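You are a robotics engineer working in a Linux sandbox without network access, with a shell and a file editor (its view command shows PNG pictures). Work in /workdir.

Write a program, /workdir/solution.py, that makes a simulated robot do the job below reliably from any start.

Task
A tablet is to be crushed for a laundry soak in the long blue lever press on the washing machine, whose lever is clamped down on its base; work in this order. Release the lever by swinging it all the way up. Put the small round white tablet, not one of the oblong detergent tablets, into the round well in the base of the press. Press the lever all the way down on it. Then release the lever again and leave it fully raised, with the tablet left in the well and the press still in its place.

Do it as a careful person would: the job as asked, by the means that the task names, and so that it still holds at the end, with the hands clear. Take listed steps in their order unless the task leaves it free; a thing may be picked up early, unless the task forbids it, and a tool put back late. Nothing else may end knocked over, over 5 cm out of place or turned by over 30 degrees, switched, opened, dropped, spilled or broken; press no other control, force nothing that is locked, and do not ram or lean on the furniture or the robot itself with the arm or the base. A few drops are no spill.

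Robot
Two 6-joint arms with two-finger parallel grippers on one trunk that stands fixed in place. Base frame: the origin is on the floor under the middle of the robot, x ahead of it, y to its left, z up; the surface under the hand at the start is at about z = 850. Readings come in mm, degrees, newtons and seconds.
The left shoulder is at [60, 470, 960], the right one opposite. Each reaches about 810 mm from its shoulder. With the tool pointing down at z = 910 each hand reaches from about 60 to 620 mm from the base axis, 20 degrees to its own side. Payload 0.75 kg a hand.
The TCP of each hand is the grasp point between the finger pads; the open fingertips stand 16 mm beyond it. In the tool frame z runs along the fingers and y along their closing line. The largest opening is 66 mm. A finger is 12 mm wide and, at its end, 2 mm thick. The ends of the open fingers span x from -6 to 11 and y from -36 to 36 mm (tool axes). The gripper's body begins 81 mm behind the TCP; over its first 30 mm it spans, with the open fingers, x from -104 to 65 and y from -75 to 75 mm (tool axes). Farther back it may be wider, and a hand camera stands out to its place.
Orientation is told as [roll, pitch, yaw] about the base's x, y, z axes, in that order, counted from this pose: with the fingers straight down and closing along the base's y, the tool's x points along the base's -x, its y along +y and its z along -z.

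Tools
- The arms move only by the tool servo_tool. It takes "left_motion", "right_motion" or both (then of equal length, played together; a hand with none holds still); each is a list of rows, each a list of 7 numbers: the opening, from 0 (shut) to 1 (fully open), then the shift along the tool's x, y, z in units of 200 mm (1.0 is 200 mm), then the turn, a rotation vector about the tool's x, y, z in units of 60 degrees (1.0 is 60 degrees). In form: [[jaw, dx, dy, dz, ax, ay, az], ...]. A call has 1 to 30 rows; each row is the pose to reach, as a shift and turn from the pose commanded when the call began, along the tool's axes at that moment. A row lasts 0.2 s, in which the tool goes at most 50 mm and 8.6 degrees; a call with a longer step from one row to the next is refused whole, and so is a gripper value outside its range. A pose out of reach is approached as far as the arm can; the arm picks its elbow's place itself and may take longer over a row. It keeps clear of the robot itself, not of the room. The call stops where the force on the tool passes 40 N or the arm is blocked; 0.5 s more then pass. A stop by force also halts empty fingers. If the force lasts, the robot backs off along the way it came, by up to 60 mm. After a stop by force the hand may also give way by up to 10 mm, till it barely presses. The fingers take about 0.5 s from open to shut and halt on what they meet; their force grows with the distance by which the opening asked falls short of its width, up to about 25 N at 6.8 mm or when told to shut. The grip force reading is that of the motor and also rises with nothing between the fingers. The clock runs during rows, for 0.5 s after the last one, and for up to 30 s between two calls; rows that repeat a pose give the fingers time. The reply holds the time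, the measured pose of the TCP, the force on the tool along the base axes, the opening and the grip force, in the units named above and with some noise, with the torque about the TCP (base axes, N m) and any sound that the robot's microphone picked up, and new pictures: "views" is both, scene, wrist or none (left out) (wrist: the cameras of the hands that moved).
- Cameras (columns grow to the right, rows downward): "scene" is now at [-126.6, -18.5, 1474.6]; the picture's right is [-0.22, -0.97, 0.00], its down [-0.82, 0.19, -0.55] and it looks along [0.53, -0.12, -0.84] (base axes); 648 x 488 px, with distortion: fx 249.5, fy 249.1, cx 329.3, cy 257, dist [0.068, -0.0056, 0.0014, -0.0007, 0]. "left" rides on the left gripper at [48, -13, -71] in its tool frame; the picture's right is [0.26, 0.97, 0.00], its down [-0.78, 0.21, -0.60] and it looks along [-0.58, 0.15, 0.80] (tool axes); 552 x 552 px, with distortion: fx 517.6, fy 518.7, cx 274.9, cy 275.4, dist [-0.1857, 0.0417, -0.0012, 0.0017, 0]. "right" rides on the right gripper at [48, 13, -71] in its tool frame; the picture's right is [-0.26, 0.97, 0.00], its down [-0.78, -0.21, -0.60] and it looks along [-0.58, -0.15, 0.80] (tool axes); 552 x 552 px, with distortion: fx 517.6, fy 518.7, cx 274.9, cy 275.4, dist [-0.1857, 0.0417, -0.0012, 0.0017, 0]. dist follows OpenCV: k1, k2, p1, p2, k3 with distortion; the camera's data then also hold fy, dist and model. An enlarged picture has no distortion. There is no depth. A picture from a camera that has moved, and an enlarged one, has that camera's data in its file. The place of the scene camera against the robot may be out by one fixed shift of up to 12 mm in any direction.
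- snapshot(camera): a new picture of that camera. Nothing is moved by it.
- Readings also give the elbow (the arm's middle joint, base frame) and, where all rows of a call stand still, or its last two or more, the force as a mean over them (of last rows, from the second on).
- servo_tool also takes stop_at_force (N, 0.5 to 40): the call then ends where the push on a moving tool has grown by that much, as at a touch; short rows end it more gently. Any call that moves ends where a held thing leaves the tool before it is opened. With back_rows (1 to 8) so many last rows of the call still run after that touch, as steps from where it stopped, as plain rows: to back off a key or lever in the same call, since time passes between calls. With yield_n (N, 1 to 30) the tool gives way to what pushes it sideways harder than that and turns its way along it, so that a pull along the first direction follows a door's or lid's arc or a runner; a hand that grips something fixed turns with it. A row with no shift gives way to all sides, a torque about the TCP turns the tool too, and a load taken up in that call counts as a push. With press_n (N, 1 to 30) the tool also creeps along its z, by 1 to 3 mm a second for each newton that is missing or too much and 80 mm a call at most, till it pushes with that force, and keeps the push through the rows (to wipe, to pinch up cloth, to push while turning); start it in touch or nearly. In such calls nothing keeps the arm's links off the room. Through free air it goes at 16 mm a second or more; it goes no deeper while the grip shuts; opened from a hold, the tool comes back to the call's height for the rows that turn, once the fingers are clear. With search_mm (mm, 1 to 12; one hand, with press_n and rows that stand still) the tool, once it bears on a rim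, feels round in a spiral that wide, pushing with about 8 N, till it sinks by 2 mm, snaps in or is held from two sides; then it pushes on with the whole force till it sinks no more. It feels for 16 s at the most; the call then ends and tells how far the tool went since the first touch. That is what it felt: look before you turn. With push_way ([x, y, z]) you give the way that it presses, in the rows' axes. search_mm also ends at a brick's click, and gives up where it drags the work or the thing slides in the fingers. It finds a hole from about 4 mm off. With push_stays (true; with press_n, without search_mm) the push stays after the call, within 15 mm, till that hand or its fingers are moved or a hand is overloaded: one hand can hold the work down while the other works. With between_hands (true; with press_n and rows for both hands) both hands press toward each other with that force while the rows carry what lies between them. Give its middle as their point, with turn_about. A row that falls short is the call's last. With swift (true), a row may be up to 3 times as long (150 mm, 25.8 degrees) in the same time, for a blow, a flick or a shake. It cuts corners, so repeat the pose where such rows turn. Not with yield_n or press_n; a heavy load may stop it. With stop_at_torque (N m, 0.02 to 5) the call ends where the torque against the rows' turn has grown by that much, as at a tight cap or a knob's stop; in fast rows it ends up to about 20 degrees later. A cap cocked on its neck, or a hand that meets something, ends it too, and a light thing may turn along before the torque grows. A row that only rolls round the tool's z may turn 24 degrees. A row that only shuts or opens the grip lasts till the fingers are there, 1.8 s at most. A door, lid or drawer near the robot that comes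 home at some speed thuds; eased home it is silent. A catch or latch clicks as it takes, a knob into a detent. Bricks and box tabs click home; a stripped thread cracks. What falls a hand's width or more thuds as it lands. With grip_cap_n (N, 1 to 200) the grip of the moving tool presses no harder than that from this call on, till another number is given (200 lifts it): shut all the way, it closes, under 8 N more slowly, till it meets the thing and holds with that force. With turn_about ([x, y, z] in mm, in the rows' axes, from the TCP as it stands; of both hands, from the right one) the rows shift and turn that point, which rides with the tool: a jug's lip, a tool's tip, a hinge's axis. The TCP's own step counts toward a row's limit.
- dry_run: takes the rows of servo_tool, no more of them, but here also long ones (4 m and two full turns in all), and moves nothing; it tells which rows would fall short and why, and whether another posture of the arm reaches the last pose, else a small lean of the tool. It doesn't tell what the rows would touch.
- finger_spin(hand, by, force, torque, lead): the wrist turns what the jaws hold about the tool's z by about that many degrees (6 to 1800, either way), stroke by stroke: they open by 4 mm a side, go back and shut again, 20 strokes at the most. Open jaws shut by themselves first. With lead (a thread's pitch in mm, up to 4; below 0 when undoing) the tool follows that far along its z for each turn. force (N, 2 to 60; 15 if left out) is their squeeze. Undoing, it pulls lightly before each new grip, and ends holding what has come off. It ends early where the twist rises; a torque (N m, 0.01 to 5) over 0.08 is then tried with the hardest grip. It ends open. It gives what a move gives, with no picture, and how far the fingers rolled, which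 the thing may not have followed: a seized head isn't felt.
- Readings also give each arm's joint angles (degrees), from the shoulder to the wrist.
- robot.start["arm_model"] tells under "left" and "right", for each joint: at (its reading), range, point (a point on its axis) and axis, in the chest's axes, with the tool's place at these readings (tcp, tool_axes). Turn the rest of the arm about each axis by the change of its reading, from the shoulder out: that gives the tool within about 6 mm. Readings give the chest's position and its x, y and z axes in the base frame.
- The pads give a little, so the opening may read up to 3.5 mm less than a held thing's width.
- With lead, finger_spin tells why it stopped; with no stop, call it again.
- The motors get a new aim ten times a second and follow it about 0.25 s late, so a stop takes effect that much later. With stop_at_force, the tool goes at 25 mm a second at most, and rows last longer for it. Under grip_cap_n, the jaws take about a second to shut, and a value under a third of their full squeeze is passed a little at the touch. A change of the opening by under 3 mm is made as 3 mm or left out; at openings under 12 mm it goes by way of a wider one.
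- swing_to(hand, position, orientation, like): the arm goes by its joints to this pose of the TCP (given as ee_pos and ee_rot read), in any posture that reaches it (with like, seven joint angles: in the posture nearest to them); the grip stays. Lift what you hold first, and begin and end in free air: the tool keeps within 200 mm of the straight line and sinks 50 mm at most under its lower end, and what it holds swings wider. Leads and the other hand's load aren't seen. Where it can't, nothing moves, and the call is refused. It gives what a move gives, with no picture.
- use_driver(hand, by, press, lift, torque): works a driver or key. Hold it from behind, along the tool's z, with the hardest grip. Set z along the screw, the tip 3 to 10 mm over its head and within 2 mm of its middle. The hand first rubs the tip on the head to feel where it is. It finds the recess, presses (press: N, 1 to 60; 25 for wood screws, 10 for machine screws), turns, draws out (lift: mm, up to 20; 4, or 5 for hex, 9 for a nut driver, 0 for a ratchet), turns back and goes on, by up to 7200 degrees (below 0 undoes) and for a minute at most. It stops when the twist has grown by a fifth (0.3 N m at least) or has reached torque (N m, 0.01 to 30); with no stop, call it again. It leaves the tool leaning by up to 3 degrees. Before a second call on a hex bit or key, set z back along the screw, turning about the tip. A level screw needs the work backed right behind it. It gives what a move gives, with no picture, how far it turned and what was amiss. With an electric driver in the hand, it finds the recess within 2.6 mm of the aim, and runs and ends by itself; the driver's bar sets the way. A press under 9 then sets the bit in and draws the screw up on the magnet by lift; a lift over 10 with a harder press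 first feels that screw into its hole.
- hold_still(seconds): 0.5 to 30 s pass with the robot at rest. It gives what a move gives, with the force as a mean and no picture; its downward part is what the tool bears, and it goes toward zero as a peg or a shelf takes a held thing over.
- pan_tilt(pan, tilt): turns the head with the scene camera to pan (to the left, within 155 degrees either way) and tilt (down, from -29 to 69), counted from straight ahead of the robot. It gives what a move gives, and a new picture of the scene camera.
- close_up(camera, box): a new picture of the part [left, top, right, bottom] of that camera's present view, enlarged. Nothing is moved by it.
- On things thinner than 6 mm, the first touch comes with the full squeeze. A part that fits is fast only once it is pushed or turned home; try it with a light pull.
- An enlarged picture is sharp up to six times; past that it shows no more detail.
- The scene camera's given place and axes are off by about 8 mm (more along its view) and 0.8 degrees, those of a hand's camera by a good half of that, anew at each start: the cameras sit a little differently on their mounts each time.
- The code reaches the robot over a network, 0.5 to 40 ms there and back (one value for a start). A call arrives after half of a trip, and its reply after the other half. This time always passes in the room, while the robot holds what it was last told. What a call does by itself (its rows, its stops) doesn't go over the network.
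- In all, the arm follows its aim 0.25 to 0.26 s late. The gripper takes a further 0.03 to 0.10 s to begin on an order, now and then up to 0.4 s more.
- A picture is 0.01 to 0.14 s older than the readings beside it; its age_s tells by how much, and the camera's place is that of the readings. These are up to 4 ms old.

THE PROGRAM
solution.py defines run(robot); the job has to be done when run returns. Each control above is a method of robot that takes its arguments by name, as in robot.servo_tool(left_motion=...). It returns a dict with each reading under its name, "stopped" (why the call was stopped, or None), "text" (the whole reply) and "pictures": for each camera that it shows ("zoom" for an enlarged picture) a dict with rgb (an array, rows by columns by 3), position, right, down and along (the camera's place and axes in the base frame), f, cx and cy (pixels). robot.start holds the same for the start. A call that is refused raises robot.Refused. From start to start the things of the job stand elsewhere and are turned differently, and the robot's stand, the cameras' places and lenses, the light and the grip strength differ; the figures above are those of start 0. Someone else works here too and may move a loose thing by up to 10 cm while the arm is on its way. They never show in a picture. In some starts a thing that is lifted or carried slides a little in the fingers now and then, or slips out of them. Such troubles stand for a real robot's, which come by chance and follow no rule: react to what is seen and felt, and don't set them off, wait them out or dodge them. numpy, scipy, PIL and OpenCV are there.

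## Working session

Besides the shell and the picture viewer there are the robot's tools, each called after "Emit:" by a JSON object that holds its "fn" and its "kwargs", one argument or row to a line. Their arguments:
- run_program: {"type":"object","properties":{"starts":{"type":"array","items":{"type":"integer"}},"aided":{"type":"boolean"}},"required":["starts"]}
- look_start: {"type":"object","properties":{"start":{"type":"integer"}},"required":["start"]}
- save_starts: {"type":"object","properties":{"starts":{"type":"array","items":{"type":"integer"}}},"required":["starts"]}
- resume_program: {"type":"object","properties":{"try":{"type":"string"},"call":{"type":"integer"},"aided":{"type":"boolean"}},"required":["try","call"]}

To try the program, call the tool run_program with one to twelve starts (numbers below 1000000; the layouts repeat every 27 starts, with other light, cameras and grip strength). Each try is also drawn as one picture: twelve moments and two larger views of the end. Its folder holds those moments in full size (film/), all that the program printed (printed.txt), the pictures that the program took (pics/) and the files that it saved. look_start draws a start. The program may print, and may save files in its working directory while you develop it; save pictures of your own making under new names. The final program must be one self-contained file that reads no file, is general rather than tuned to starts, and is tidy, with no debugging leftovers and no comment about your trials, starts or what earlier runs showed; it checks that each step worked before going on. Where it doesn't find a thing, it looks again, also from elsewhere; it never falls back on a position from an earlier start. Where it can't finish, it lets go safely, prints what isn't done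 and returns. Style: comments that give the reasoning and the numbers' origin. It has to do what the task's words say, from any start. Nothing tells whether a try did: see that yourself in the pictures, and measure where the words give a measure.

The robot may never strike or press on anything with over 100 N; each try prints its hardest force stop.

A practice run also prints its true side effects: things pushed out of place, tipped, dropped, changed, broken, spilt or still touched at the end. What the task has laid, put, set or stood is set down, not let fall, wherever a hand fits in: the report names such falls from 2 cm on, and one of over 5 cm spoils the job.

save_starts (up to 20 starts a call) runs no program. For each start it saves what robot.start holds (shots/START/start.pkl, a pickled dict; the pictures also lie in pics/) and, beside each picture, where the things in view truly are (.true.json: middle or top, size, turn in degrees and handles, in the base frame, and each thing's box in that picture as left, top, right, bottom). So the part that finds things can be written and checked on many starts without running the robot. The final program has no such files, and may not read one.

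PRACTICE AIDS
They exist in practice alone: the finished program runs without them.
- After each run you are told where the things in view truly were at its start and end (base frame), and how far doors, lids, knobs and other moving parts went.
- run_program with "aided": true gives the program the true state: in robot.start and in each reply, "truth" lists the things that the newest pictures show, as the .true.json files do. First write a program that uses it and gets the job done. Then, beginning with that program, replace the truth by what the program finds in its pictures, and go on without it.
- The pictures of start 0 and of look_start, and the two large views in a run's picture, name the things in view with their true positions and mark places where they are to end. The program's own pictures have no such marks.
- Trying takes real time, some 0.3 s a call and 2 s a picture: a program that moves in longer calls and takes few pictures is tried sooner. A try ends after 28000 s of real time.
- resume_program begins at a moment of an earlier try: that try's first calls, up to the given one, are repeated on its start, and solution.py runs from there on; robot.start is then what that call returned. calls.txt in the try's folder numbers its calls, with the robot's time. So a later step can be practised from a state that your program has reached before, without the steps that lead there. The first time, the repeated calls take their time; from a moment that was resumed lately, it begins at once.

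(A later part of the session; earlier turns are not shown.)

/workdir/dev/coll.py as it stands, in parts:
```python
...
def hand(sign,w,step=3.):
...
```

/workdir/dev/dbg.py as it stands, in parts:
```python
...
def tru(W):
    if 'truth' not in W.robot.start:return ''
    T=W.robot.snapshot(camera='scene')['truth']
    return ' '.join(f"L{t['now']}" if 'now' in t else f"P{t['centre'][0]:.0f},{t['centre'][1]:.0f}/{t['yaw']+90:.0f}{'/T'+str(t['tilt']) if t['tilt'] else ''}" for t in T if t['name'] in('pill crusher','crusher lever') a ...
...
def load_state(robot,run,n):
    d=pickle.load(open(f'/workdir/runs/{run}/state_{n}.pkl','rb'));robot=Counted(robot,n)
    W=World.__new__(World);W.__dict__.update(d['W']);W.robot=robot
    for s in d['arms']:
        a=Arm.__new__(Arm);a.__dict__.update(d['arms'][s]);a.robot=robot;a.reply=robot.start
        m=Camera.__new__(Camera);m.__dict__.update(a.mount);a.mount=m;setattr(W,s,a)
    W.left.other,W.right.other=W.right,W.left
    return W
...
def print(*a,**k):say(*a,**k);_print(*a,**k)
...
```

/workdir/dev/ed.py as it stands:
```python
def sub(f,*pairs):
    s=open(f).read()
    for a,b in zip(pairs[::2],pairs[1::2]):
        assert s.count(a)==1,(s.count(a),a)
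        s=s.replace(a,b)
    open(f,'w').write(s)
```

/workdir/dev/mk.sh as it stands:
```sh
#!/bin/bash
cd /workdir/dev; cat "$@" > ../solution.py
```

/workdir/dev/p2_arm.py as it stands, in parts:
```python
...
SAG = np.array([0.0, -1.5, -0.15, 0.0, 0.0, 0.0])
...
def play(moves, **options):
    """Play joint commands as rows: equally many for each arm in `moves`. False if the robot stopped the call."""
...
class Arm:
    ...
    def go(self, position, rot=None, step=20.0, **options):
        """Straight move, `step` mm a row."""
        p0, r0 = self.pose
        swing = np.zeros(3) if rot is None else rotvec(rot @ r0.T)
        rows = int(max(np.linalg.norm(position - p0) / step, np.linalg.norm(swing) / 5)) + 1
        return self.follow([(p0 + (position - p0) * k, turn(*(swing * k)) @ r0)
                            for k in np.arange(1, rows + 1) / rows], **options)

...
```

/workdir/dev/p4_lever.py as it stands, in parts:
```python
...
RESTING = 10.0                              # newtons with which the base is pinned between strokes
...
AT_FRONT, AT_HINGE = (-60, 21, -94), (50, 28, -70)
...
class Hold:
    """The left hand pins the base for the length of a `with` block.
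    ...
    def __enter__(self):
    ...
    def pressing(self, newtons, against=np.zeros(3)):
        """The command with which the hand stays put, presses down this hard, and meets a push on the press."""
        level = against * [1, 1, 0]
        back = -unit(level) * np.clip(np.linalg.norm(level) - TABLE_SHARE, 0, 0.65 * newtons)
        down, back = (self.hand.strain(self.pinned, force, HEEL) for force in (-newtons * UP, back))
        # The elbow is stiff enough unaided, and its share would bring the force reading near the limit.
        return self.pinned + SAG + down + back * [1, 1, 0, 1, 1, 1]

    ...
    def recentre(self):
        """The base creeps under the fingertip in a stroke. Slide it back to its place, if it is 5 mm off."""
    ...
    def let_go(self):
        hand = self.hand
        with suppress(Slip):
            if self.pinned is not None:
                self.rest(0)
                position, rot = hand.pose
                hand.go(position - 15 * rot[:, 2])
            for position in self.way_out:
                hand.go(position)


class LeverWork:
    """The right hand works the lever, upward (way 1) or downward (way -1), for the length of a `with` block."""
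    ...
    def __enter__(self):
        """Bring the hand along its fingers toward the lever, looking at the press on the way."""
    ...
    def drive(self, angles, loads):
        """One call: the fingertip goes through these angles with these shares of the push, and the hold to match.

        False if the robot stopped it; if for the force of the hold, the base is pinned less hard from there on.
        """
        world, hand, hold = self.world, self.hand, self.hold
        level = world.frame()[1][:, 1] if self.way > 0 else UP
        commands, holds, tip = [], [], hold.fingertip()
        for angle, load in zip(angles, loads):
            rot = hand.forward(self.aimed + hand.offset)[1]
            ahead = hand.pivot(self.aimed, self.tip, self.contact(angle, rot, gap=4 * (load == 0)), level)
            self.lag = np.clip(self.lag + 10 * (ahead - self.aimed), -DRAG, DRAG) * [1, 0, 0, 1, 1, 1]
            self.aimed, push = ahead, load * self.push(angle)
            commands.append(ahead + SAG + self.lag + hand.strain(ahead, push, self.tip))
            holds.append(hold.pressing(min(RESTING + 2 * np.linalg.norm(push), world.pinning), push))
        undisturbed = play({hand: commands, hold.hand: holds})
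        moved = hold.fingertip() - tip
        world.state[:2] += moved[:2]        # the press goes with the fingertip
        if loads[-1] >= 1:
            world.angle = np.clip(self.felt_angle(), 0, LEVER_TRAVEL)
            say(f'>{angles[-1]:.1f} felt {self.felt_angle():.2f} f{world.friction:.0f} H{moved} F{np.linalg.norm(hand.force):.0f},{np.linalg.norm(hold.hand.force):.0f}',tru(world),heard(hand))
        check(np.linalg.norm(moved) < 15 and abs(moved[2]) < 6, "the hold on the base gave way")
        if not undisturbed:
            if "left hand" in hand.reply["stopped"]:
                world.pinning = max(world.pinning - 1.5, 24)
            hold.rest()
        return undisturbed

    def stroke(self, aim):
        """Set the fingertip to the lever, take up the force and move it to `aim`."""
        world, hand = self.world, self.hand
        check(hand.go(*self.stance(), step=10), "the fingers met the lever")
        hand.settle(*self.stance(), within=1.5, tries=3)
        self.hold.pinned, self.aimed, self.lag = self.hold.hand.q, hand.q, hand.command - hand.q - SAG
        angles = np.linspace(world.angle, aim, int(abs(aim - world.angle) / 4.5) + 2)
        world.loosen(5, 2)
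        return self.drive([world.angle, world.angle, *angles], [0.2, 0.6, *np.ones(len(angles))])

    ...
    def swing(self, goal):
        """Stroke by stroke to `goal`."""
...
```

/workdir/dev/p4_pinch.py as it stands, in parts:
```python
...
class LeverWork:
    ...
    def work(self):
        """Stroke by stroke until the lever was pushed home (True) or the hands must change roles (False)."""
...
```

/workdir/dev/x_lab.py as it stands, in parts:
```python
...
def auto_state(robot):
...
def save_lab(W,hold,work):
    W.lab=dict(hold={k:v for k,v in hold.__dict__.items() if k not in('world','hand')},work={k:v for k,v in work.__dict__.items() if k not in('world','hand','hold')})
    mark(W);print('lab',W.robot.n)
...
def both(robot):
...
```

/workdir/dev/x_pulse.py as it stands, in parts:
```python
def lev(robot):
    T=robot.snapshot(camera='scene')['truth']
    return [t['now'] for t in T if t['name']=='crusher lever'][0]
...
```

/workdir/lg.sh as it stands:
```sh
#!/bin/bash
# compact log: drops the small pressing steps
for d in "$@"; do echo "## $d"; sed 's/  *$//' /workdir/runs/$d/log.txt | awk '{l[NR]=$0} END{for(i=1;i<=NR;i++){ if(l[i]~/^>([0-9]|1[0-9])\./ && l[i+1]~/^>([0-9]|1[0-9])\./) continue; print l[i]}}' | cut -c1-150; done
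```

```bash
cd /workdir; for d in runs/1[2-4]*; do if grep -q "extra" $d/log.txt 2>/dev/null; then echo "## $(basename $d) $(grep -h '^free' $d/log.txt | head -1 | cut -c1-60)"; grep -E "extra|  off" $d/log.txt | awk '{print}' | head -8 | cut -c1-100 | awk '/-59997|-99997/{print; exit} {print}'; fi; done
```

```text
## 137_start24 free -0.33 T[416.0, -2.0, 869.0]/0
  extra 2.25 11.21 L-9.9 P385,-3/0 T[416.0, -2.0, 869.0]/4
  off L-10.6 P385,-2/0 T[-24716.0, 40790.0, -99997.0]/1
## 137_start38 free 0.02 T[418.0, 0.0, 869.0]/0
  extra 2.09 10.48 L-9.7 P389,-2/0 T[418.0, 0.0, 869.0]/5
  off L-10.2 P389,-1/0 T[-24700.0, 40800.0, -99997.0]/1
## 137_start39 free -0.41 T[506.0, 2.0, 869.0]/0
  extra 2.23 10.7 L-10.1 P475,3/2 T[505.0, 2.0, 869.0]/5
  off L-10.6 P472,5/3 T[503.0, 5.0, 869.0]/1
  extra 2.44 10.54 L-9.8 P474,2/2 T[504.0, 2.0, 869.0]/5
  off L-10.4 P472,5/4 T[502.0, 5.0, 869.0]/1
  extra 2.63 10.17 L-9.5 P473,3/3 T[502.0, 2.0, 869.0]/5
  off L-10.1 P472,3/3 T[501.0, 3.0, 869.0]/1
  extra 2.86 10.04 L-9.4 P474,1/2 T[501.0, 1.0, 869.0]/5
  off L-9.9 P472,4/4 T[499.0, 5.0, 869.0]/1
## 137_start40 free 0.07 T[480.0, 0.0, 869.0]/0
  extra 2.04 10.26 L-9.8 P450,0/1 T[480.0, 1.0, 869.0]/5
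  off L-10.4 P450,1/2 T[479.0, 2.0, 869.0]/0
  extra 2.44 9.7 L-9.3 P451,0/0 T[479.0, 0.0, 869.0]/4
  off L-10.1 P450,1/1 T[478.0, 2.0, 869.0]/0
  extra 2.89 9.59 L-9.2 P452,-2/-1 T[480.0, -2.0, 869.0]/5
  off L-9.9 P452,-1/-1 T[-24650.0, 40800.0, -99997.0]/0
## 137_start45 free -0.45 T[486.0, 51.0, 869.0]/0
  extra 2.07 10.46 L-9.9 P456,52/3 T[485.0, 51.0, 869.0]/5
  off L-10.4 P456,52/3 T[-24650.0, 40850.0, -99997.0]/1
## 137_start46 free -0.43 T[487.0, 1.0, 869.0]/0
  extra 2.23 10.87 L-10.4 P456,-2/1 T[487.0, 1.0, 869.0]/3
  off L-10.7 P456,0/2 T[486.0, 3.0, 869.0]/1
  extra 2.54 10.41 L-9.7 P457,-1/1 T[486.0, 1.0, 869.0]/4
  off L-10.3 P456,1/2 T[-24650.0, 40800.0, -99997.0]/1
## 138_start47 free -0.52 3843 T[437.0, 0.0, 869.0]/0
  extra 1.63 10.91 L-9.8 P407,0/0 T[437.0, 0.0, 869.0]/5
  off L-10.5 P407,1/1 T[-24716.0, 40790.0, -99997.0]/0
## 138_start48 free 0.2 3996 T[430.0, 50.0, 869.0]/0
  extra 1.69 10.81 L-10.1 P397,49/2 T[427.0, 50.0, 869.0]/3
  off L-10.5 P397,48/2 T[427.0, 50.0, 869.0]/0
  extra 2.16 9.53 L-8.4 P399,46/1 T[423.0, 47.0, 869.0]/3
  off L-9.1 P399,46/1 T[-24700.0, 40850.0, -99997.0]/0
## 138_start49 free -0.7 3437 T[473.0, -15.0, 869.0]/0
  extra 1.67 11.7 L-10.3 P441,-16/1 T[472.0, -15.0, 869.0]/3
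  off L-10.7 P439,-14/2 T[-24700.0, 40750.0, -99997.0]/1
## 138_start50 free -1.4 2845 T[493.0, 52.0, 869.0]/0
  extra 1.64 11.46 L-10.9 P461,52/2 T[492.0, 52.0, 869.0]/1
  off L-10.9 P461,53/2 T[492.0, 53.0, 869.0]/1
  extra 2.15 11.03 L-10.4 P461,52/2 T[492.0, 52.0, 869.0]/2
  off L-10.6 P461,52/2 T[491.0, 52.0, 869.0]/1
  extra 2.56 10.56 L-9.8 P462,51/1 T[491.0, 50.0, 869.0]/3
  off L-10.2 P461,51/1 T[-24650.0, 40850.0, -99997.0]/1
## 138_start51 free -0.03 3939 T[412.0, -4.0, 869.0]/0
  extra 1.69 11.57 L-10.2 P379,-3/0 T[411.0, -4.0, 869.0]/4
  off L-10.9 P379,-2/0 T[-24700.0, 40800.0, -99997.0]/1
## 138_start52 free 0.07 3822 T[470.0, 51.0, 869.0]/0
  extra 1.64 8.31 L-8.9 P445,50/4 T[470.0, 51.0, 869.0]/4
  off L-9.4 P444,51/5 T[-24700.0, 40800.0, -99997.0]/1
## 138_start53 free -0.16 4290 T[461.0, 56.0, 869.0]/0
  extra 1.72 7.97 L-10.2 P430,57/2 T[460.0, 57.0, 869.0]/5
  off L-10.6 P429,58/1 T[-24700.0, 40800.0, -99997.0]/1
## 138_start54 free 0.28 3876 T[427.0, -1.0, 869.0]/0
  extra 1.65 11.35 L-10.0 P396,-1/0 T[426.0, -1.0, 869.0]/5
  off L-10.6 P395,-1/0 T[-24700.0, 40800.0, -99997.0]/1
## 147_start41 free -0.17 4150 T[464.0, -33.0, 869.0]/0
  extra 1.67 11.68 L-9.9 P433,-31/-2 T[463.0, -33.0, 869.0]/5
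  off L-10.5 P432,-28/-1 T[-24700.0, 40800.0, -99997.0]/1
## 147_start44 free 0.21 2146 T[433.0, -52.0, 869.0]/0
  extra 1.62 11.24 L-10.2 P403,-52/-3 T[432.0, -52.0, 869.0]/2
  off L-10.4 P403,-51/-3 T[432.0, -52.0, 869.0]/1
  extra 2.13 10.62 L-9.3 P404,-53/-4 T[-10700.0, 58750.0, -59997.0]/4
## 147_start51 free 0.36 3871 T[411.0, -5.0, 869.0]/0
  extra 1.65 11.81 L-10.2 P379,-2/-2 T[410.0, -5.0, 869.0]/5
  off L-10.8 P379,-2/-2 T[-24700.0, 40800.0, -99997.0]/1
## 147_start52 free 0.04 3857 T[467.0, 51.0, 869.0]/0
  extra 1.64 9.31 L-9.5 P438,52/-1 T[466.0, 51.0, 869.0]/5
  off L-10.0 P438,52/-1 T[-24700.0, 40800.0, -99997.0]/0
```

```bash
cd /workdir; for d in 122_start39 123_start35 124_start39 125_start35 126_start39 127_start39 128_start35 129_start38 131_start42 132_start39 133_start67 134_start39 135_start43 136_start39; do echo "## $d"; (cat runs/$d/printed.txt | cut -c1-160 | tail -n 14); done | head -220
```

```text
## 122_start39
f1601 free -0.72 [-0.73, -0.41, -0.37, -0.49, -0.72, -0.72, -0.82, -0.44, -0.57, -0.82] -10.7 felt 11.57
lab 175
## 123_start35
f3244 free -0.64 [-0.73, -0.7, -0.27, -0.37, -0.44, -0.73, -0.11, -0.56, -0.74, -0.64] -11.4 felt 11.87
lab 179
## 124_start39
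contact 9.67 tr1.00 (-8.7, 'T?')
e1 | 9.57 x0.90 F10 -8.6 T?  | 9.51 x0.84 F9 -8.5 T?  | off -8.9 T? | free -8.9 T?
e1.5 | 9.50 x1.34 F13 -8.5 T?  | 9.41 x1.24 F13 -8.4 T?  | off -8.8 T? | free -8.8 T?
e2 | 9.35 x1.69 F11 -8.3 T?  | 9.24 x1.57 F13 -8.2 T?  | off -8.7 T? | free -8.7 T?
e2.5 | 9.24 x2.07 F14 -8.1 T?  | 9.16 x1.99 F14 -8.1 T?  | off -8.7 T? | free -8.6 T?
e3 | 9.12 x2.45 F16 -8.0 T?  | 9.03 x2.36 F15 -8.0 T?  | off -8.6 T? | free -8.6 T?
e3.5 | 8.99 x2.82 F16 -8.0 T?  | 8.91 x2.74 F17 -7.9 T?  | off -8.6 T? | free -8.5 T?
e4 | 9.07 x3.41 F15 -8.0 T?  | 9.04 x3.37 F13 -7.9 T?  | off -8.5 T? | free -8.5 T?
e4.5 | 8.92 x3.75 F18 -7.9 T?  | 8.86 x3.69 F17 -7.8 T?  | off -11.0 T? | free -11.0 T?
e5 | 9.82 x5.15 F21 -8.8 BROKEN  | 9.75 x5.08 F18 -8.7 BROKEN  | off -9.5 BROKEN | free -9.5 BROKEN
## 125_start35
contact 9.08 tr0.71 (-8.6, 'T?')
e1 | 8.94 x0.86 F22 -8.5 T?  | 8.80 x0.72 F21 -8.4 T?  | off -8.7 T? | free -8.7 T?
e1.5 | 8.78 x1.20 F21 -8.2 T?  | 8.66 x1.08 F22 -8.1 T?  | off -8.8 T? | free -8.7 T?
e2 | 6.69 x-0.39 F20 -6.0 T?  | 6.60 x-0.48 F20 -5.9 T?  | off -5.9 T? | free -5.7 T?
e2.5 | 4.38 x-2.20 F19 -3.7 T?  | 4.26 x-2.33 F20 -3.6 T?  | off -3.6 T? | free -3.5 T?
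e3 | 2.64 x-3.44 F19 -2.0 T?  | 2.58 x-3.50 F16 -1.9 T?  | off -1.8 T? | free -1.2 T?
e3.5 | 0.70 x-4.88 F17 0.0 T?  | 0.74 x-4.84 F13 0.0 T?  | off 0.0 T? | free 0.0 T?
e4 | 0.67 x-4.41 F14 0.0 T?  | 0.68 x-4.41 F15 0.0 T?  | off 0.0 T? | free 0.0 T?
e4.5 | 0.63 x-3.96 F16 0.0 T?  | 0.63 x-3.95 F16 0.0 T?  | off 0.0 T? | free 0.0 T?
e5 | 0.62 x-3.46 F17 0.0 T?  | 0.62 x-3.46 F15 0.0 T?  | off 0.0 T? | free 0.0 T?
## 126_start39
Traceback (most recent call last):
  File "solution.py", line 1558, in run
    print(TabletWork(W).load(),both(W.robot));mark(W)
                               ~~~~^^^^^^^^^
  File "solution.py", line 1530, in both
    d=turn(z=p['yaw']+90).T@(np.array(t['centre'])-p['centre'])
                                                   ~^^^^^^^^^^
KeyError: 'centre'
## 127_start39
[29.5  0.5 19. ] (-100.0, 'T29,-1/0')
f1593 free -0.54 [-0.66, -0.35, -0.26, -0.33, -0.4, -0.64, -0.3, -0.54, -0.61] -11.9 felt 12.74
lab 182
contact 10.76 tr0.95 (-9.9, 'T30,-1/3')
e1 | 10.64 x0.88 F10 -9.8 T29,0/3  | 10.58 x0.82 F18 -9.7 T29,-1/3  | off -10.2 T29,-1/1 | free -10.2 T28,-0/1
e1.5 | 10.83 x1.57 F18 -9.7 T28,0/3  | 10.76 x1.50 F13 -9.7 T28,0/3  | off -10.1 T28,0/0 | free -10.1 T28,0/0
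e2 | 10.38 x1.62 F13 -9.4 T28,0/4  | 10.34 x1.58 F13 -9.3 T28,0/4  | off -10.0 T28,0/1 | free -10.0 T27,0/0
e2.5 | 10.23 x1.97 F14 -9.2 T27,-1/4  | 10.18 x1.92 F14 -9.2 T27,-1/4  | off -9.9 T27,-1/0 | free -9.9 T27,-1/0
e3 | 10.07 x2.31 F17 -9.1 T27,-1/4  | 10.00 x2.24 F16 -9.1 T27,-1/4  | off -12.3 BROKEN | free -12.3 BROKEN
## 128_start35
[30.1  1.  19. ] (-100.0, 'T30,0/0')
f3135 free 0.20 [-0.58, 0.04, 0.23, -0.3, 0.07, -0.07, 0.34, 0.24, 0.2, 0.09] -13.0 felt 13.24
lab 183
contact 10.63 tr0.78 (-10.3, 'T30,0/2')
e1 | 10.56 x0.93 F20 -10.1 T30,0/2  | 10.48 x0.85 F20 -10.1 T29,0/3  | off -10.5 T29,0/0 | free -10.4 T29,1/0
e1.5 | 10.36 x1.23 F22 -9.8 T29,0/3  | 10.24 x1.12 F21 -9.7 T29,1/3  | off -10.2 T29,0/1 | free -10.2 POWDER
## 129_start38
[30.5  1.  19. ] (-100.0, 'T31,0/0')
f1956 free -0.27 [-0.37, -0.13, -0.07, -0.27, -0.35, -0.19, -0.14, -0.27, -0.28] -12.3 felt 12.83
lab 167
contact 10.84 tr0.99 (-10.1, 'T30,1/3')
e1 | 10.89 x1.05 F13 -10.1 T30,1/2  | 10.81 x0.97 F14 -10.0 T29,1/3  | off -10.3 T29,1/1 | free -10.3 POWDER
## 131_start42
x0.5 -10.5 T30,0/2 ; x1.0 -10.5 T30,0/3 ; x1.2 -10.4 T30,0/3 ; x1.5 -10.3 T30,0/4 ; x1.8 -10.1 T30,0/5 ; x2.1 -10.1 T30,0/5 ; x2.6 -10.0 T30,0/5 ; x2.9 -10.0 T3
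(-9.9, 'BROKEN')  (-9.9, 'BROKEN')
## 132_start39
x0.5 -10.1 T30,-1/2 ; x0.8 -10.0 T30,-1/3 ; x1.0 -9.9 T30,-1/4 ; x1.4 -9.8 T30,0/5 ; x1.7 -9.8 T29,0/5 ; x2.2 -9.7 T29,0/5 ; x2.5 -9.7 T29,0/5 ; x2.9 -9.6 T29,0
(-13.1, 'BROKEN')  (-13.1, 'BROKEN')
## 133_start67
x0.5 -11.0 T32,0/2 ; x0.7 -10.8 T32,0/2 ; x1.1 -10.8 T32,0/2 ; x1.4 -10.6 T32,0/3 ; x1.7 -10.5 T32,0/3 ; x1.8 -10.3 T32,0/4 ; x2.2 -10.3 T32,0/4 ; x2.5 -10.2 T3
(-10.8, 'BROKEN')  (-10.8, 'BROKEN')
## 134_start39
x1.4 -9.8 T?  | off -10.2 T? T?
x1.5 -9.5 T?  | off -9.9 T? T?
x2.0 -9.1 T?  | off -9.6 T? T?
x2.5 -8.8 T?  | off -9.3 T? T?
x2.7 -8.5 T?  | off -11.6 T? T?
x3.1 -9.2 T?  | off -9.8 T? T?
x3.8 -8.9 T?  | off -9.5 T? BROKEN
## 135_start43
x1.1 -10.6 T31,1/2  | off -10.7 T31,1/1 T30,0/1
x1.6 -10.2 T29,2/2  | off -10.3 T30,1/1 T29,1/1
x2.1 -9.5 T28,1/3  | off -10.0 T28,1/1 POWDER
## 136_start39
x2.1 (-9.7, 'T?')  10.50
off (-10.2, 'T?') 12.55
left off (-10.2, 'T?') 12.70
both off (-10.2, 'T?')
parked (-10.2, 'T?')
```

```bash
cd /workdir/dev; cat x_pulse.py; ls -lt e*.py | head -30; ls ../runs/147_start44 ../runs/147_start44/film
```

```text
def lev(robot):
    T=robot.snapshot(camera='scene')['truth']
    return [t['now'] for t in T if t['name']=='crusher lever'][0]
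def seen(a):
    return [(t['centre'],t['tilt']) for t in a.reply.get('truth',[]) if t['name']=='tablet']
def to_contact(work):
    W=work.world;aim=W.angle+1;work.stroke(aim);trails=[]
    while True:
        before,step=W.angle,1.5 if W.angle>16 else .5
        aim-=step;work.drive([aim]*2,[1,1])
        if W.angle<14 and len(trails)>3 and W.angle-aim>np.median(trails[-6:])+.65:break
        if W.angle<19:trails.append(W.angle-aim)
    return W.angle,np.median(trails[-7:])
def pulses(W,levels,rows,pause):
    robot=W.robot
    with Hold(W,AT_HINGE) as hold,LeverWork(hold,-1) as work:
        work.swing(21)
        c,free=to_contact(work)
        print(f'contact {c:.2f} free {free:.2f} f{W.friction:.0f} L{lev(robot)}',trutab(W),tru(W))
        work.ease_off()
        for e,n in zip(levels,rows):
            a=c-free-e
            work.drive([c,c]+[a]*n+[c,c],[.2,.6]+[1]*n+[.4,0])
            h=heard(W.right);print(f' e{e} n{n} L{lev(robot)}',h)
            if 'crash' in h:return 'broken'
            if pause:
                hold.let_go();W.left.send([W.left.command]*10);hold.pin();c0=W.angle
                work.drive([c,c,c-free-1,c-free-1],[.2,.6,1,1]);l=lev(robot)
                print(f'    test felt {W.angle:.2f} L{l}',trutab(W),heard(W.right))
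                work.ease_off()
                if '-999' in trutab(W) or W.angle<c-.9:
                    work.stroke(-free-3);print('home',round(W.angle,2),lev(robot),heard(W.right));work.ease_off()
                    return 'powder'
-rw-r--r-- 1 agent agent  774 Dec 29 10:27 e88.py
-rw-r--r-- 1 agent agent 1046 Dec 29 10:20 e87.py
-rw-r--r-- 1 agent agent 2184 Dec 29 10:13 e86.py
-rw-r--r-- 1 agent agent 1536 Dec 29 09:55 e85.py
-rw-r--r-- 1 agent agent 1570 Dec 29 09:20 e84.py
-rw-r--r-- 1 agent agent 1539 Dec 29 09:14 e83.py
-rw-r--r-- 1 agent agent 1026 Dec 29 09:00 e82.py
-rw-r--r-- 1 agent agent 1054 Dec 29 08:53 e81.py
-rw-r--r-- 1 agent agent  381 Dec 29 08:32 e80.py
-rw-r--r-- 1 agent agent  870 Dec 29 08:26 e79.py
-rw-r--r-- 1 agent agent  647 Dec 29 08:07 e78.py
-rw-r--r-- 1 agent agent  664 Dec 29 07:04 e77.py
-rw-r--r-- 1 agent agent  659 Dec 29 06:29 e76.py
-rw-r--r-- 1 agent agent  445 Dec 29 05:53 e75.py
-rw-r--r-- 1 agent agent  191 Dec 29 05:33 e74.py
-rw-r--r-- 1 agent agent  252 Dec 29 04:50 e73.py
-rw-r--r-- 1 agent agent  139 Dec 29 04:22 e72.py
-rw-r--r-- 1 agent agent   30 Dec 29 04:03 e71.py
-rw-r--r-- 1 agent agent  150 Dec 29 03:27 e70.py
-rw-r--r-- 1 agent agent  118 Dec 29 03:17 e69.py
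-rw-r--r-- 1 agent agent  219 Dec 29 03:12 e68.py
-rw-r--r-- 1 agent agent  670 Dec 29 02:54 e67.py
-rw-r--r-- 1 agent agent  174 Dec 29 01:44 e66.py
-rw-r--r-- 1 agent agent 1254 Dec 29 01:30 e65.py
-rw-r--r-- 1 agent agent  878 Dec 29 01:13 e64.py
-rw-r--r-- 1 agent agent  503 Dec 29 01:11 e63.py
-rw-r--r-- 1 agent agent  741 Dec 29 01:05 e62.py
-rw-r--r-- 1 agent agent  625 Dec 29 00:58 e61.py
-rw-r--r-- 1 agent agent  370 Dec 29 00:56 e60.py
-rw-r--r-- 1 agent agent  614 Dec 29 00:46 e59.py
../runs/147_start44:
calls.txt
film
film.png
fit_01_S.jpg
fit_02_s.jpg
fit_03_l.jpg
fit_04_l.jpg
fit_05_r.jpg
fit_06_r.jpg
fit_07_s.jpg
fit_08_r.jpg
fit_09_r.jpg
fit_10_l.jpg
fit_11_l.jpg
fit_12_r.jpg
fit_13_r.jpg
fit_14_l.jpg
fit_15_l.jpg
fit_16_l.jpg
fit_17_l.jpg
fit_18_l.jpg
fit_19_l.jpg
fit_20_l.jpg
fit_21_l.jpg
fit_22_l.jpg
fit_23_l.jpg
fit_24_s.jpg
fit_25_l.jpg
fit_26_l.jpg
fit_27_r.jpg
fit_28_r.jpg
fit_29_s.jpg
fit_30_r.jpg
log.txt
pics
printed.txt
solution.py
state_137.pkl
state_14.pkl
state_459.pkl
state_550.pkl
state_99.pkl
tab_01.jpg
tab_01.pkl
tab_02.jpg
tab_02.pkl
tab_03.jpg
tab_03.pkl
tab_04.jpg
tab_04.pkl

../runs/147_start44/film:
00_0s.png
01_244s.png
02_323s.png
03_360s.png
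04_397s.png
05_428s.png
06_481s.png
07_499s.png
08_518s.png
09_526s.png
10_538s.png
11_576s.png
```

```bash
cd /workdir; ./lg.sh 137_start39 | tail -n 45; ./lg.sh 137_start40 | grep -n -A22 '^free'
```

```text
close 0.75 [-1.   0.5  3. ]
down 4 [0.9 0.6 0.7] [ 3.3  2.2 11.3]
grip 16.8 9.5 [1.  0.8 1.1]
carry 16.8 T[465.0, -120.0, 885.0]/0
carry 16.8 T[505.0, 8.0, 883.0]/1
down 4 [ 1.7 -0.7  0.4] [ 3.9  4.  11.5]
seat 0.7 [31.5 -0.6 19. ] T[506.0, 5.0, 869.0]/0 L-99.8 P476,5/3
[111] pin [50.3 27.9 12.4]
>72.0 felt 68.86 f2252 H[-0.5  0.2 -0.7] F24,31 L-69.2 P476,3/2
>38.0 felt 36.54 f1500 H[ 0.   0.1 -0.5] F10,27 L-36.5 P475,3/2
>21.0 felt 21.08 f1500 H[-0.1  0.3 -0.6] F9,28 L-20.6 P475,3/2
>22.1 felt 20.68 f1522 H[ 0.1  0.1 -0.5] F6,29 L-20.2 P475,3/2
>21.1 felt 20.66 f1522 H[-0.1 -0.  -0.2] F12,29 L-20.1 P475,3/2
>20.1 felt 20.16 f1522 H[ 0.  0. -0.] F14,28 L-19.7 P475,3/2
>14.1 felt 13.50 f1522 H[-0.  0.  0.] F8,26 L-12.9 P475,3/2
free -0.41 T[506.0, 2.0, 869.0]/0
>8.9 felt 10.70 f1522 H[0.1 0.1 0. ] F17,29 L-10.1 P475,3/2
  extra 2.23 10.7 L-10.1 P475,3/2 T[505.0, 2.0, 869.0]/5
  off L-10.6 P472,5/3 T[503.0, 5.0, 869.0]/1
pin [50.3 26.7 12.4]
>8.5 felt 10.54 f1522 H[0. 0. 0.] F9,27 L-9.8 P474,2/2
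  extra 2.44 10.54 L-9.8 P474,2/2 T[504.0, 2.0, 869.0]/5
  off L-10.4 P472,5/4 T[502.0, 5.0, 869.0]/1
pin [50.9 28.2 12.5]
>8.0 felt 10.17 f1522 H[0. 0. 0.] F14,28 L-9.5 P473,3/3
  extra 2.63 10.17 L-9.5 P473,3/3 T[502.0, 2.0, 869.0]/5
  off L-10.1 P472,3/3 T[501.0, 3.0, 869.0]/1
pin [49.5 27.3 12. ]
>7.6 felt 10.04 f1522 H[ 0.  -0.  -0.1] F11,28 L-9.4 P474,1/2
  extra 2.86 10.04 L-9.4 P474,1/2 T[501.0, 1.0, 869.0]/5
  off L-9.9 P472,4/4 T[499.0, 5.0, 869.0]/1
pin [51.1 27.2 12.3]
>11.4 felt 10.58 f1522 H[ 0.3  0.  -0.7] F6,26 L-9.8 P474,2/3
side view 10.0 [-4.6  2. ] 3.4 L-9.8 P474,1/3
drag [ 4.6 -2. ] [ 4.8 -2.4 -0.3] L-9.8 P478,-1/3
DOWN 9.979741887857955 L-9.8 P476,1/3
[369] pin [-43.   21.4  12.9]
>38.0 felt 37.47 f1522 H[ 0.1  0.1 -0.5] F12,26 L-37.2 P476,0/4
>72.0 felt 71.36 f1662 H[ 0.5  0.2 -0.7] F13,29 L-71.9 P476,1/4
pin [-53.7   2.4  12.7]
>105.0 felt 99.14 f1831 H[ 9.   5.  -0.5] F19,30 L-100.0 P486,4/6
side view 101.1 [7.8 3.8] 6.3 L-100.0 P484,4/6
drag [-7.8 -3.8] [-8.  -2.4 -0.3] L-100.0 P476,2/6
[422] seat 0.72 [25.9 -1.7 19. ] T[501.0, 4.0, 869.0]/0 L-100.0 P475,3/5
Done: the tablet has been pressed and lies in the well, and the lever is fully raised.
28:free 0.07 T[480.0, 0.0, 869.0]/0
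29->8.2 felt 10.26 f1617 H[0. 0. 0.] F15,28 L-9.8 P450,0/1
30-  extra 2.04 10.26 L-9.8 P450,0/1 T[480.0, 1.0, 869.0]/5
31-  off L-10.4 P450,1/2 T[479.0, 2.0, 869.0]/0
32-pin [49.7 28.4 12.3]
33->7.2 felt 9.70 f1617 H[0. 0. 0.] F16,29 L-9.3 P451,0/0
34-  extra 2.44 9.7 L-9.3 P451,0/0 T[479.0, 0.0, 869.0]/4
35-  off L-10.1 P450,1/1 T[478.0, 2.0, 869.0]/0
36-pin [50.  27.  12.3]
37->6.6 felt 9.59 f1617 H[0.1 0.  0. ] F16,31 L-9.2 P452,-2/-1
38-  extra 2.89 9.59 L-9.2 P452,-2/-1 T[480.0, -2.0, 869.0]/5
39-  off L-9.9 P452,-1/-1 T[-24650.0, 40800.0, -99997.0]/0
40-pin [50.2 28.8  9.7]
41->0.5 felt 0.78 f1617 H[ 0.3  0.2 -0.3] F9,29 L0.0 P453,-3/-2
42-side view -0.0 [ 0.  -2.1] -1.6 L0.0 P452,-2/-2
43-DOWN -0.017721206560470038 L0.0 P452,-2/-2
44-[358] pin [-43.9  19.4  11.7]
45->38.0 felt 37.16 f1617 H[ 0.2 -0.2 -0.3] F13,33 L-37.2 P454,-5/-1
46->72.0 felt 70.87 f1839 H[ 0.5 -0.1 -0.5] F13,28 L-71.7 P454,-5/-1
47-pin [-55.2   2.7  11.6]
48->105.0 felt 99.01 f2136 H[ 7.5  4.7 -0.6] F19,29 L-100.0 P462,-1/1
49-side view 100.5 [ 9.8 -2.2] 1.7 L-100.0 P461,-2/1
50-drag [-9.8  2.2] [-10.3   2.8  -0.3] L-100.0 P451,0/1
```

```bash
cd /workdir; ls runs/147_start41/pics | tail -5; ls runs/147_start41/pics | wc -l; f=$(ls runs/147_start41/pics/*.true.json 2>/dev/null | tail -1); echo $f; cat $f | head -c 2500; echo; cat dev/e88.py; cat dev/x_lab.py
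```

```text
418_right.png
419_right.json
419_right.png
420_scene.json
420_scene.png
268


def run(robot):
    W=load_state(robot,*auto_state(robot));R,L=W.right,W.left
    def lk(tag):
        ok=W.update(L.snapshot(),L,'left',1.0);q=max(n[0] for n in NOTES)
        print(tag,ok,round(q,2),W.state[:3],W.local(hold.fingertip()),tru(W),'L',L.force.round())
    with Hold(W,AT_FRONT) as hold, LeverWork(hold,1) as work:
        print(W.state[:3],tru(W));lk('front')
        hold.step_to((-48,-19,-83));lk('across');W.angle=100;W.friction=14*177
        work.stroke(100)
        for F,P in ((18,33),(22,35),(24,36),(26,37),(28,37)):
            W.friction=F*177;W.pinning=P;ok=work.drive([100]*2,[1,1]);W.loosen(6,2);lk(f'{F} {ok}')
            if not ok:break
        work.ease_off()
    with Hold(W,AT_HINGE) as hold:
        print(W.state[:3],tru(W));lk('hinge')

import glob,os,re
def auto_state(robot):
    t=robot.start['time'];best=(9,)
    for f in glob.glob('/workdir/runs/*/state_*.pkl'):
        run=f.split('/')[-2];n=int(re.findall(r'state_(\d+)',f)[0])
        if int(run[:3])<92:continue
        try:L=[l.split() for l in open(f'/workdir/runs/{run}/calls.txt')]
        except OSError:continue
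        for l in L:
            if l and l[0]==str(n):
                d=abs(float(l[1])-t)
                if d<.3:
                    q=pickle.load(open(f,'rb'))['arms']['right']['q']
                    d+=np.abs(q-np.array(robot.start['right_joint angles'])[Arm.JOINTS]).max()
                    if d<best[0]:best=(d,run,n)
    return best[1],best[2]
def save_lab(W,hold,work):
    W.lab=dict(hold={k:v for k,v in hold.__dict__.items() if k not in('world','hand')},work={k:v for k,v in work.__dict__.items() if k not in('world','hand','hold')})
    mark(W);print('lab',W.robot.n)
def restore(robot):
    W=load_state(robot,*auto_state(robot))
    hold=Hold(W,AT_HINGE);hold.__dict__.update(W.lab['hold'])
    work=LeverWork(hold,-1);work.__dict__.update(W.lab['work'])
    return W,hold,work
def prepare(robot,W=None,stop=11.5):
    W=W or load_state(robot,*auto_state(robot))
    hold=Hold(W,AT_HINGE).__enter__();work=LeverWork(hold,-1).__enter__()
    work.swing(21)
    aim=W.angle+1;work.stroke(aim);tr=[]
    while lev(W.robot)<-stop:
        aim-=1;work.drive([aim]*2,[1,1]);tr.append(W.angle-aim)
    W.free=np.median(tr[-5:]);W.aim=aim
    print(f'f{W.friction:.0f} free {W.free:.2f}')
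    save_lab(W,hold,work);return W,hold,work
def both(robot):
    T=robot.snapshot(camera='scene')['truth']
    for c in('right','left'):
        if not any(t['name']=='tablet' for t in T):T=T+robot.snapshot(camera=c)['truth']
    l=[t['now'] for t in T if t['name']=='crusher lever'][0]
    p=[t for t in T if t['name']=='pill crusher' and 'centre' in t][0]
    t=[t for t in T if t['name']=='tablet']
    if not t:return l,'T?'
    t=t[0]
    if t['centre'][2]<-9e4:return l,'POWDER'
    if t['centre'][2]<0:return l,'BROKEN'
    d=turn(z=p['yaw']+90).T@(np.array(t['centre'])-p['centre'])
    return l,f"T{d[0]:.0f},{d[1]:.0f}/{t['tilt']}"
def mf(a):return np.array(a.reply.get(a.side+'_mean force',a.force))
def touch(W,work):
    aim=W.aim
    while True:
        aim-=.5;work.drive([aim]*2,[1,1])
        if W.angle-aim>W.free+.55 and lev(W.robot)>-11:break
    print('contact',f'{W.angle:.2f} tr{W.angle-aim-W.free:.2f}',both(W.robot))
    return W.angle
def hands_off(W,hold,wait=3):
    hold.let_go();W.robot.hold_still(seconds=wait);r=both(W.robot)
    if r[1][0]=='T':hold.pin()
    return r
def stairs(W,hold,work,c,levels,calls):
    for e in levels:
        a=c-W.free-e;s=''
        work.drive([c,c,a,a],[.2,.6,1,1])
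        for k in range(calls):
            if k:work.drive([a],[1])
            if k in(0,calls-1):
                r=both(W.robot);s+=f' | {W.angle:.2f} x{W.angle-a-W.free:.2f} F{np.linalg.norm(W.right.force):.0f} {r[0]} {r[1]} {heard(W.right)}'
        work.ease_off();r=both(W.robot);s+=f' | off {r[0]} {r[1]}'
        r=hands_off(W,hold);print(f'e{e}{s} | free {r[0]} {r[1]}')
        if r[1] in('POWDER','BROKEN') or -r[0]<c-2.5 or -r[0]>c+1:return
def gentle(W,hold,work,c,levels,rows=4):
    for e in levels:
        a=c-W.free-e;top=c-W.free+.8
        work.drive([top]*6+[(top+a)/2]+[a]*rows,[.1,.25,.45,.65,.85]+[1]*(2+rows))
        r=both(W.robot);s=f' {W.angle:.2f} x{W.angle-a-W.free:.2f} {r[0]} {r[1]} {heard(W.right)}'
        work.drive([W.angle]*5,[.8,.6,.4,.2,0]);r=both(W.robot);s+=f' | off {r[0]} {r[1]}'
        r=hands_off(W,hold);print(f'e{e}{s} | {r[1][:1]}')
        if r[1] in('POWDER','BROKEN') or -r[0]<c-2.5 or -r[0]>c+1:return
```

```bash
cd /workdir/dev; cp p4_lever.py p4_v6.py; diff p4_v5.py p4_v6.py | head -150; ls ../runs/137_start39/state* ../runs/137_start40/state* ../runs/138_start50/state*; cat x_up.py | head -30
```

```text
11c11
< # Where the base is pinned (x, y, tilt, heading): beside the lever, far from the end that the press would
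---
> # Where the base is pinned (x, y, heading of the hand): beside the lever, far from the end that the press would
13,15c13,16
< AT_FRONT, AT_HINGE = (-45, 21, 43, -97), (50, 28, 43, -70)
< # Pushed level, the press would turn about a pin beside the lever; once that is out of the way, the pin goes in line.
< IN_LINE = (-55, 2, 43, -97)
---
> AT_FRONT, AT_HINGE = (-60, 21, -94), (50, 28, -70)
> # High up the lever is pushed partly to the left. From this angle on, there is room to pin the base on its right.
> ACROSS, ROOM_ACROSS = (-64, -19, -83), 48.0
> PIN_TILT = 43.0                             # any more, and the gripper's body would touch the machine
18c19,21
< WAYPOINTS = (38, 72)                        # the wrist alone takes the fingertip through about 35 degrees
---
> WAYPOINTS = {1: (38, 52, 77), -1: (72, 38)}     # the wrist alone takes the fingertip through 35 degrees at most
> STEP = 7.0                                  # degrees a call, so that a slipping base doesn't get far
> PAN_TORQUE = 10000.0                        # N mm; asked for more, the arm's first joint stalls
25c28
< FRICTION_RANGE = (1500, 4300)               # N mm; more would take the hold past the robot's 40 N
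---
> FRICTION_RANGE = (1500, 4700)               # N mm; more would take the push past the robot's 40 N
62,63c65,66
<         x, y, tilt, heading = self.spot
<         rot = self.world.frame()[1] @ leaning(tilt, heading)
---
>         x, y, heading = self.spot
>         rot = self.world.frame()[1] @ leaning(PIN_TILT, heading)
198,200c201,203
<             # The last stroke swings the hand 35 degrees to the left, so it starts as far right as the arm's length allows.
<             right = np.interp(np.linalg.norm((self.world.place(HINGE) - self.hand.shoulder)[:2]), [650, 700], [12, 0])
<             heading = np.interp(angle, [50, 66, 90], [0, -right, 10 - right])
---
>             # Pointing to the left keeps the elbow bent at a far press; stretched, its friction reads as 40 N and more.
>             distance = np.linalg.norm((self.world.place(HINGE) - self.hand.shoulder)[:2])
>             heading = np.interp(distance, [640, 730], [6, 20]) * np.interp(angle, [15, 38], [0, 1])
207c210,215
<         """The force that moves the lever at this angle. Leaning on the hinge keeps a pulled press from tipping."""
---
>         """The force that moves the lever at this angle.
> 
>         Leaning on the hinge keeps a pulled press from tipping. A share along the
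>         hinge's axis turns the force toward the arm's line, which spares its first joint.
>         """
>         axes = self.world.frame()[1] @ turn(y=angle)
209c217,221
<         return self.world.frame()[1] @ turn(y=angle) @ [inward, 0, self.way] * self.world.friction / END_RADIUS
---
>         force = axes @ [inward, 0, self.way] * self.world.friction / END_RADIUS
>         reach = self.world.place(HINGE) - END_RADIUS * axes[:, 0] - self.hand.shoulder
>         torque = np.cross(reach, force)[2]
>         excess = torque - np.clip(torque, -PAN_TORQUE, PAN_TORQUE)
>         return force - axes[:, 1] * np.clip(excess / np.cross(reach, axes[:, 1])[2], -8, 8)
220c232
<         False if the robot stopped it for the force; the base is then pinned less hard from there on.
---
>         False if the robot stopped it; if for the force of the hold, the base is pinned less hard from there on.
240c252,253
<             world.pinning = max(world.pinning - 2, 22)
---
>             if "left hand" in hand.reply["stopped"]:
>                 world.pinning = max(world.pinning - 1.5, 24)
258c271
<         """Stroke by stroke to `goal`. By how much a free stroke falls short tells the hinge's friction."""
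---
>         """Stroke by stroke to `goal`."""
260,267c273,277
<         for _ in range(7):
<             aim = next((w for w in WAYPOINTS[::way] if way * world.angle + 10 < way * w < way * goal), goal)
<             if way > 0 and world.angle > 60:
<                 self.hold.step_to(IN_LINE)
<             undisturbed = self.stroke(aim)
<             shortfall = way * (aim - world.angle)
<             if undisturbed and aim < LEVER_TRAVEL:
<                 world.friction = np.clip(world.friction + 0.7 * shortfall / GIVE * END_RADIUS, *FRICTION_RANGE)
---
>         for _ in range(9):
>             end = next((w for w in WAYPOINTS[way] if way * world.angle + 6 < way * w < way * goal), goal)
>             if way > 0 and world.angle > ROOM_ACROSS and self.hold.spot != ACROSS:
>                 self.hold.step_to(ACROSS)
>             followed = self.follow(end)
269c279
<             if undisturbed and aim == goal and shortfall < 10:
---
>             if followed and end == goal:
271a282,295
> 
>     def follow(self, end):
>         """One stroke, step by step; False if it is cut short. By how much the lever trails tells the hinge's friction."""
>         world = self.world
>         aims = np.linspace(world.angle, end, int(abs(end - world.angle) / STEP) + 2)[1:]
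>         for aim in aims:
>             if not (self.stroke(aim) if aim == aims[0] else self.drive([aim] * 2, [1, 1])):
>                 return False
>             trail = self.way * (aim - world.angle)
>             if aim < LEVER_TRAVEL - 3:
>                 world.friction = np.clip(world.friction + 0.5 * trail / GIVE * END_RADIUS, *FRICTION_RANGE)
>             if trail > 6:
>                 return False
>         return True
../runs/137_start39/state_111.pkl
../runs/137_start39/state_14.pkl
../runs/137_start39/state_369.pkl
../runs/137_start39/state_422.pkl
../runs/137_start39/state_69.pkl
../runs/137_start40/state_110.pkl
../runs/137_start40/state_14.pkl
../runs/137_start40/state_358.pkl
../runs/137_start40/state_416.pkl
../runs/137_start40/state_73.pkl
../runs/138_start50/state_110.pkl
../runs/138_start50/state_14.pkl
../runs/138_start50/state_340.pkl
../runs/138_start50/state_396.pkl
../runs/138_start50/state_71.pkl
def lean(W):
    T=W.robot.snapshot(camera='scene')['truth']
    l=[t for t in T if t['name']=='crusher lever'][0];p=[t for t in T if t['name']=='pill crusher' and 'centre' in t][0]
    a=-l['now'];d=turn(z=p['yaw']+90).T@(np.array(l['centre'])-p['centre'])+[0,0,22]
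    return f"L{a} P{p['centre'][0]:.0f},{p['centre'][1]:.0f},{p['centre'][2]:.0f}/{p['yaw']+90:.0f} T{p['tilt']} d{np.round(d-HINGE-turn(y=a)@[-83,0,-1]).astype(int)}"
def steps(W,hold,work,goal,step=4):
    R,L=W.right,W.left
    ok=work.stroke(W.angle+2);aim=W.angle+2
    while aim<goal and ok:
        aim=min(goal,aim+step)
        ok=work.drive([aim]*2,[1,1]);W.pinning=PIN
        p,r=R.pose
        print(f'{aim:.0f} {W.angle:.1f}',lean(W),'lag',R.command-R.q-SAG,'tip',np.round(W.local(p+r@work.tip)[1],1),'L',L.force.round(),hold.fingertip()[2].round(1))
        if aim-W.angle>6:break
    work.ease_off()
def forces(W,work):
    """Force on the lever from the joints' lags: by all joints, and by the light ones alone; as tangent, lateral, inward."""
    R=work.hand;_,rot,jac=R.forward(R.q+R.offset,jacobian=True)
    J=(np.degrees(jac[:3]).T+np.cross(jac[3:].T,rot@work.tip))/1000
    lag=R.command-R.q-SAG
    tau=(lag-work.lag)*STIFFNESS
    F=np.linalg.lstsq(J[[0,3,4,5]],tau[[0,3,4,5]],rcond=None)[0]
    B=W.frame()[1]@turn(y=W.angle)
    return f"F{(F@B)[::-1].round()} res{((tau-J@F)/STIFFNESS).round(1)} sv{np.linalg.svd(J[[0,3,4,5]])[1].round(2).tolist()} dq{(R.q-work.aimed).round(1)}"
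```

```bash
cd /workdir/dev; python - <<'P'
from ed import sub
sub('p4_lever.py','''            holds.append(hold.pressing(min(RESTING + 2 * np.linalg.norm(push), world.pinning), push))
        undisturbed = play({hand: commands, hold.hand: holds})
''','''            if hold.pinned is not None:
                holds.append(hold.pressing(min(RESTING + 2 * np.linalg.norm(push), world.pinning), push))
        undisturbed = play({hand: commands, hold.hand: holds} if holds else {hand: commands})
''',
'''            for position in self.way_out:
                hand.go(position)
''','''            for position in self.way_out:
                hand.go(position)
        self.pinned, self.way_out = None, []
''',
'''        self.hold.pinned, self.aimed, self.lag = self.hold.hand.q, hand.q, hand.command - hand.q - SAG
''','''        if self.hold.pinned is not None:
            self.hold.pinned = self.hold.hand.q
        self.aimed, self.lag = hand.q, hand.command - hand.q - SAG
''')
P
cat > e89.py <<'E'

def run(robot):
    W=load_state(robot,*auto_state(robot));W.presses=0;W.pinning=30.
    hold=Hold(W,AT_HINGE).__enter__();work=LeverWork(hold,-1).__enter__()
    work.swing(21);hold.recentre();hold.let_go()
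    aim=W.angle+1;work.stroke(aim);tr=[]
    while lev(W.robot)<-12.5:
        aim-=1;work.drive([aim]*2,[1,1]);tr.append(W.angle-aim)
    W.free=np.median(tr[-5:]);W.aim=aim
    print(f'f{W.friction:.0f} free {W.free:.2f}',np.round(tr,2).tolist(),both(W.robot),tru(W))
    save_lab(W,hold,work)
    for e in (.6,.9,1.2,1.5,1.8,2.1):
        trail=0
        while W.angle-aim-W.free<e and W.angle>7:
            aim-=min(e-(W.angle-aim-W.free)+.1,.4);work.drive([aim]*2,[1,1])
        s=f'e{e} x{W.angle-aim-W.free:.2f} {W.angle:.2f} {both(W.robot)}'
        a=W.angle
        if W.angle<=7:print(s);break
        work.drive([a+5,a+5],[0,0]);s+=f' | {both(W.robot)}'
        W.robot.hold_still(seconds=3);r=both(W.robot);print(s,'|',r,tru(W))
        if r[1] in('POWDER','BROKEN'):break
        work.drive([a+2,a],[0,0])
        aim=a-W.free+1;work.drive([aim]*5,[.2,.5,.8,1,1])
E
./mk.sh p1_geo.py p2_arm.py p3_press.py p4_lever.py p5_tablet.py dbg.py h55.py x_pulse.py x_lab.py e89.py
```

```text
(no output)
```

Emit:
{"fn": "resume_program", "kwargs": {
  "try": "147_start44",
  "call": 137,
  "aided": true
}}

```text
start 44: the program crashed; ended at 260 s after 142 calls; force stops 0; side effects: pill crusher was pushed out of place; crusher lever is still touched; picture: runs/152_start44/film.png
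truly, at the start (base frame, mm): crusher lever middle [397.0, -50.0, 885.0], turned to 0.0 degrees (shut -100.0, open 0.0); tablet middle [390.0, -170.0, 879.0], turned 90.0 degrees; pill crusher top [430.0, -50.0, 863.0], turned -90.0 degrees; gall soap bar middle [390.0, -170.0, 863.0], turned 90.0 degrees; pill crusher middle [400.0, -50.0, 872.0], turned -90.0 degrees; cleaning cloth middle [468.0, 352.0, 853.0], its own corners [[579.0, 238.0, 854.0], [584.0, 455.0, 853.0], [364.0, 462.0, 854.0], [359.0, 244.0, 853.0]], 100% lying open; face cloth middle [438.0, 632.0, 853.0], its own corners [[537.0, 528.0, 853.0], [543.0, 725.0, 853.0], [344.0, 732.0, 853.0], [338.0, 535.0, 853.0]], 100% lying open; tumble dryer program dial middle [279.0, 515.0, 776.0], turned to -0.0 degrees (shut 0.0, open 315.0); washing machine program dial middle [299.0, -115.0, 776.0], turned to -0.0 degrees (shut 0.0, open 315.0); sponge middle [500.0, -330.0, 866.0]; button middle [410.0, 50.0, 852.0], turned 90.0 degrees; bottle cap middle [660.0, -30.0, 1063.0], turned -90.0 degrees; washing machine power button middle [307.0, -270.0, 760.0], slid to -0.0 (shut 0.0, open 2.0); washing machine start button middle [307.0, -375.0, 760.0], slid to -0.0 (shut 0.0, open 2.0); laundry liquid bottle middle [660.0, -30.0, 959.0], turned -90.0 degrees
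truly, at the end (base frame, mm): crusher lever middle [302.0, -26.0, 911.0], turned to -17.8 degrees (shut -100.0, open 0.0); tablet middle [328.0, -40.0, 869.0], turned 72.0 degrees; pill crusher middle [302.0, -26.0, 872.0], turned -119.0 degrees; button middle [410.0, 50.0, 852.0], turned 90.0 degrees; washing machine program dial middle [299.0, -115.0, 776.0], turned to -0.0 degrees (shut 0.0, open 315.0); dosing cup middle [560.0, 90.0, 880.0], turned 90.0 degrees; gall soap bar middle [391.0, -169.0, 863.0], turned 90.0 degrees; washing machine soap drawer middle [390.0, 66.0, 770.0], slid to 0.0 (shut 0.0, open 200.0); cleaning cloth middle [468.0, 352.0, 853.0], its own corners [[579.0, 238.0, 854.0], [584.0, 455.0, 853.0], [364.0, 462.0, 854.0], [359.0, 244.0, 853.0]], 100% lying open; laundry liquid bottle middle [660.0, -30.0, 959.0], turned -90.0 degrees; bottle cap middle [660.0, -30.0, 1063.0], turned -90.0 degrees; sponge middle [500.0, -330.0, 866.0]; face cloth middle [728.0, 352.0, 853.0], its own corners [[827.0, 248.0, 853.0], [833.0, 446.0, 854.0], [634.0, 452.0, 854.0], [628.0, 255.0, 854.0]], 100% lying open; washer tap middle [833.0, -50.0, 1020.0], turned to 90.0 degrees (shut 0.0, open 90.0)
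truly, parts that move: crusher lever turns from -100 (shut) to 0 (open) degrees: 0 at the start, -100 to 0 on the way, -17.8 at the end; tumble dryer program dial turns from 0 (shut) to 315 (open) degrees: -0 at the start, -0 to -0 on the way, -0 at the end; washing machine program dial turns from 0 (shut) to 315 (open) degrees: -0 at the start, -0 to -0 on the way, -0 at the end; washing machine power button slides from 0 (shut) to 2 (open) mm: -0 at the start, -0 to -0 on the way, -0 at the end; washing machine start button slides from 0 (shut) to 2 (open) mm: -0 at the start, -0 to -0 on the way, -0 at the end; washing machine soap drawer slides from 0 (shut) to 200 (open) mm: 0 at the start, 0 to 0 on the way, 0 at the end; washer tap turns from 0 (shut) to 90 (open) degrees: 90 at the start, 90 to 90 on the way, 90 at the end; spray bottle trigger turns from 0 (shut) to 20 (open) degrees: -0 at the start, -0 to -0 on the way, -0 at the end
Traceback (most recent call last):
  File "solution.py", line 1566, in run
    aim-=1;work.drive([aim]*2,[1,1]);tr.append(W.angle-aim)
           ~~~~~~~~~~^^^^^^^^^^^^^^^
  File "solution.py", line 1011, in drive
    ahead = hand.pivot(self.aimed, self.tip, self.contact(angle, rot, gap=4 * (load == 0)), level)
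  File "solution.py", line 262, in pivot
    check(np.linalg.norm(miss) < 3, "the lever is out of reach")
    ~~~~~^^^^^^^^^^^^^^^^^^^^^^^^^^^^^^^^^^^^^^^^^^^^^^^^^^^^^^^
  File "solution.py", line 28, in check
    raise Slip(complaint)
<run_path>.Slip: the lever is out of reach
```

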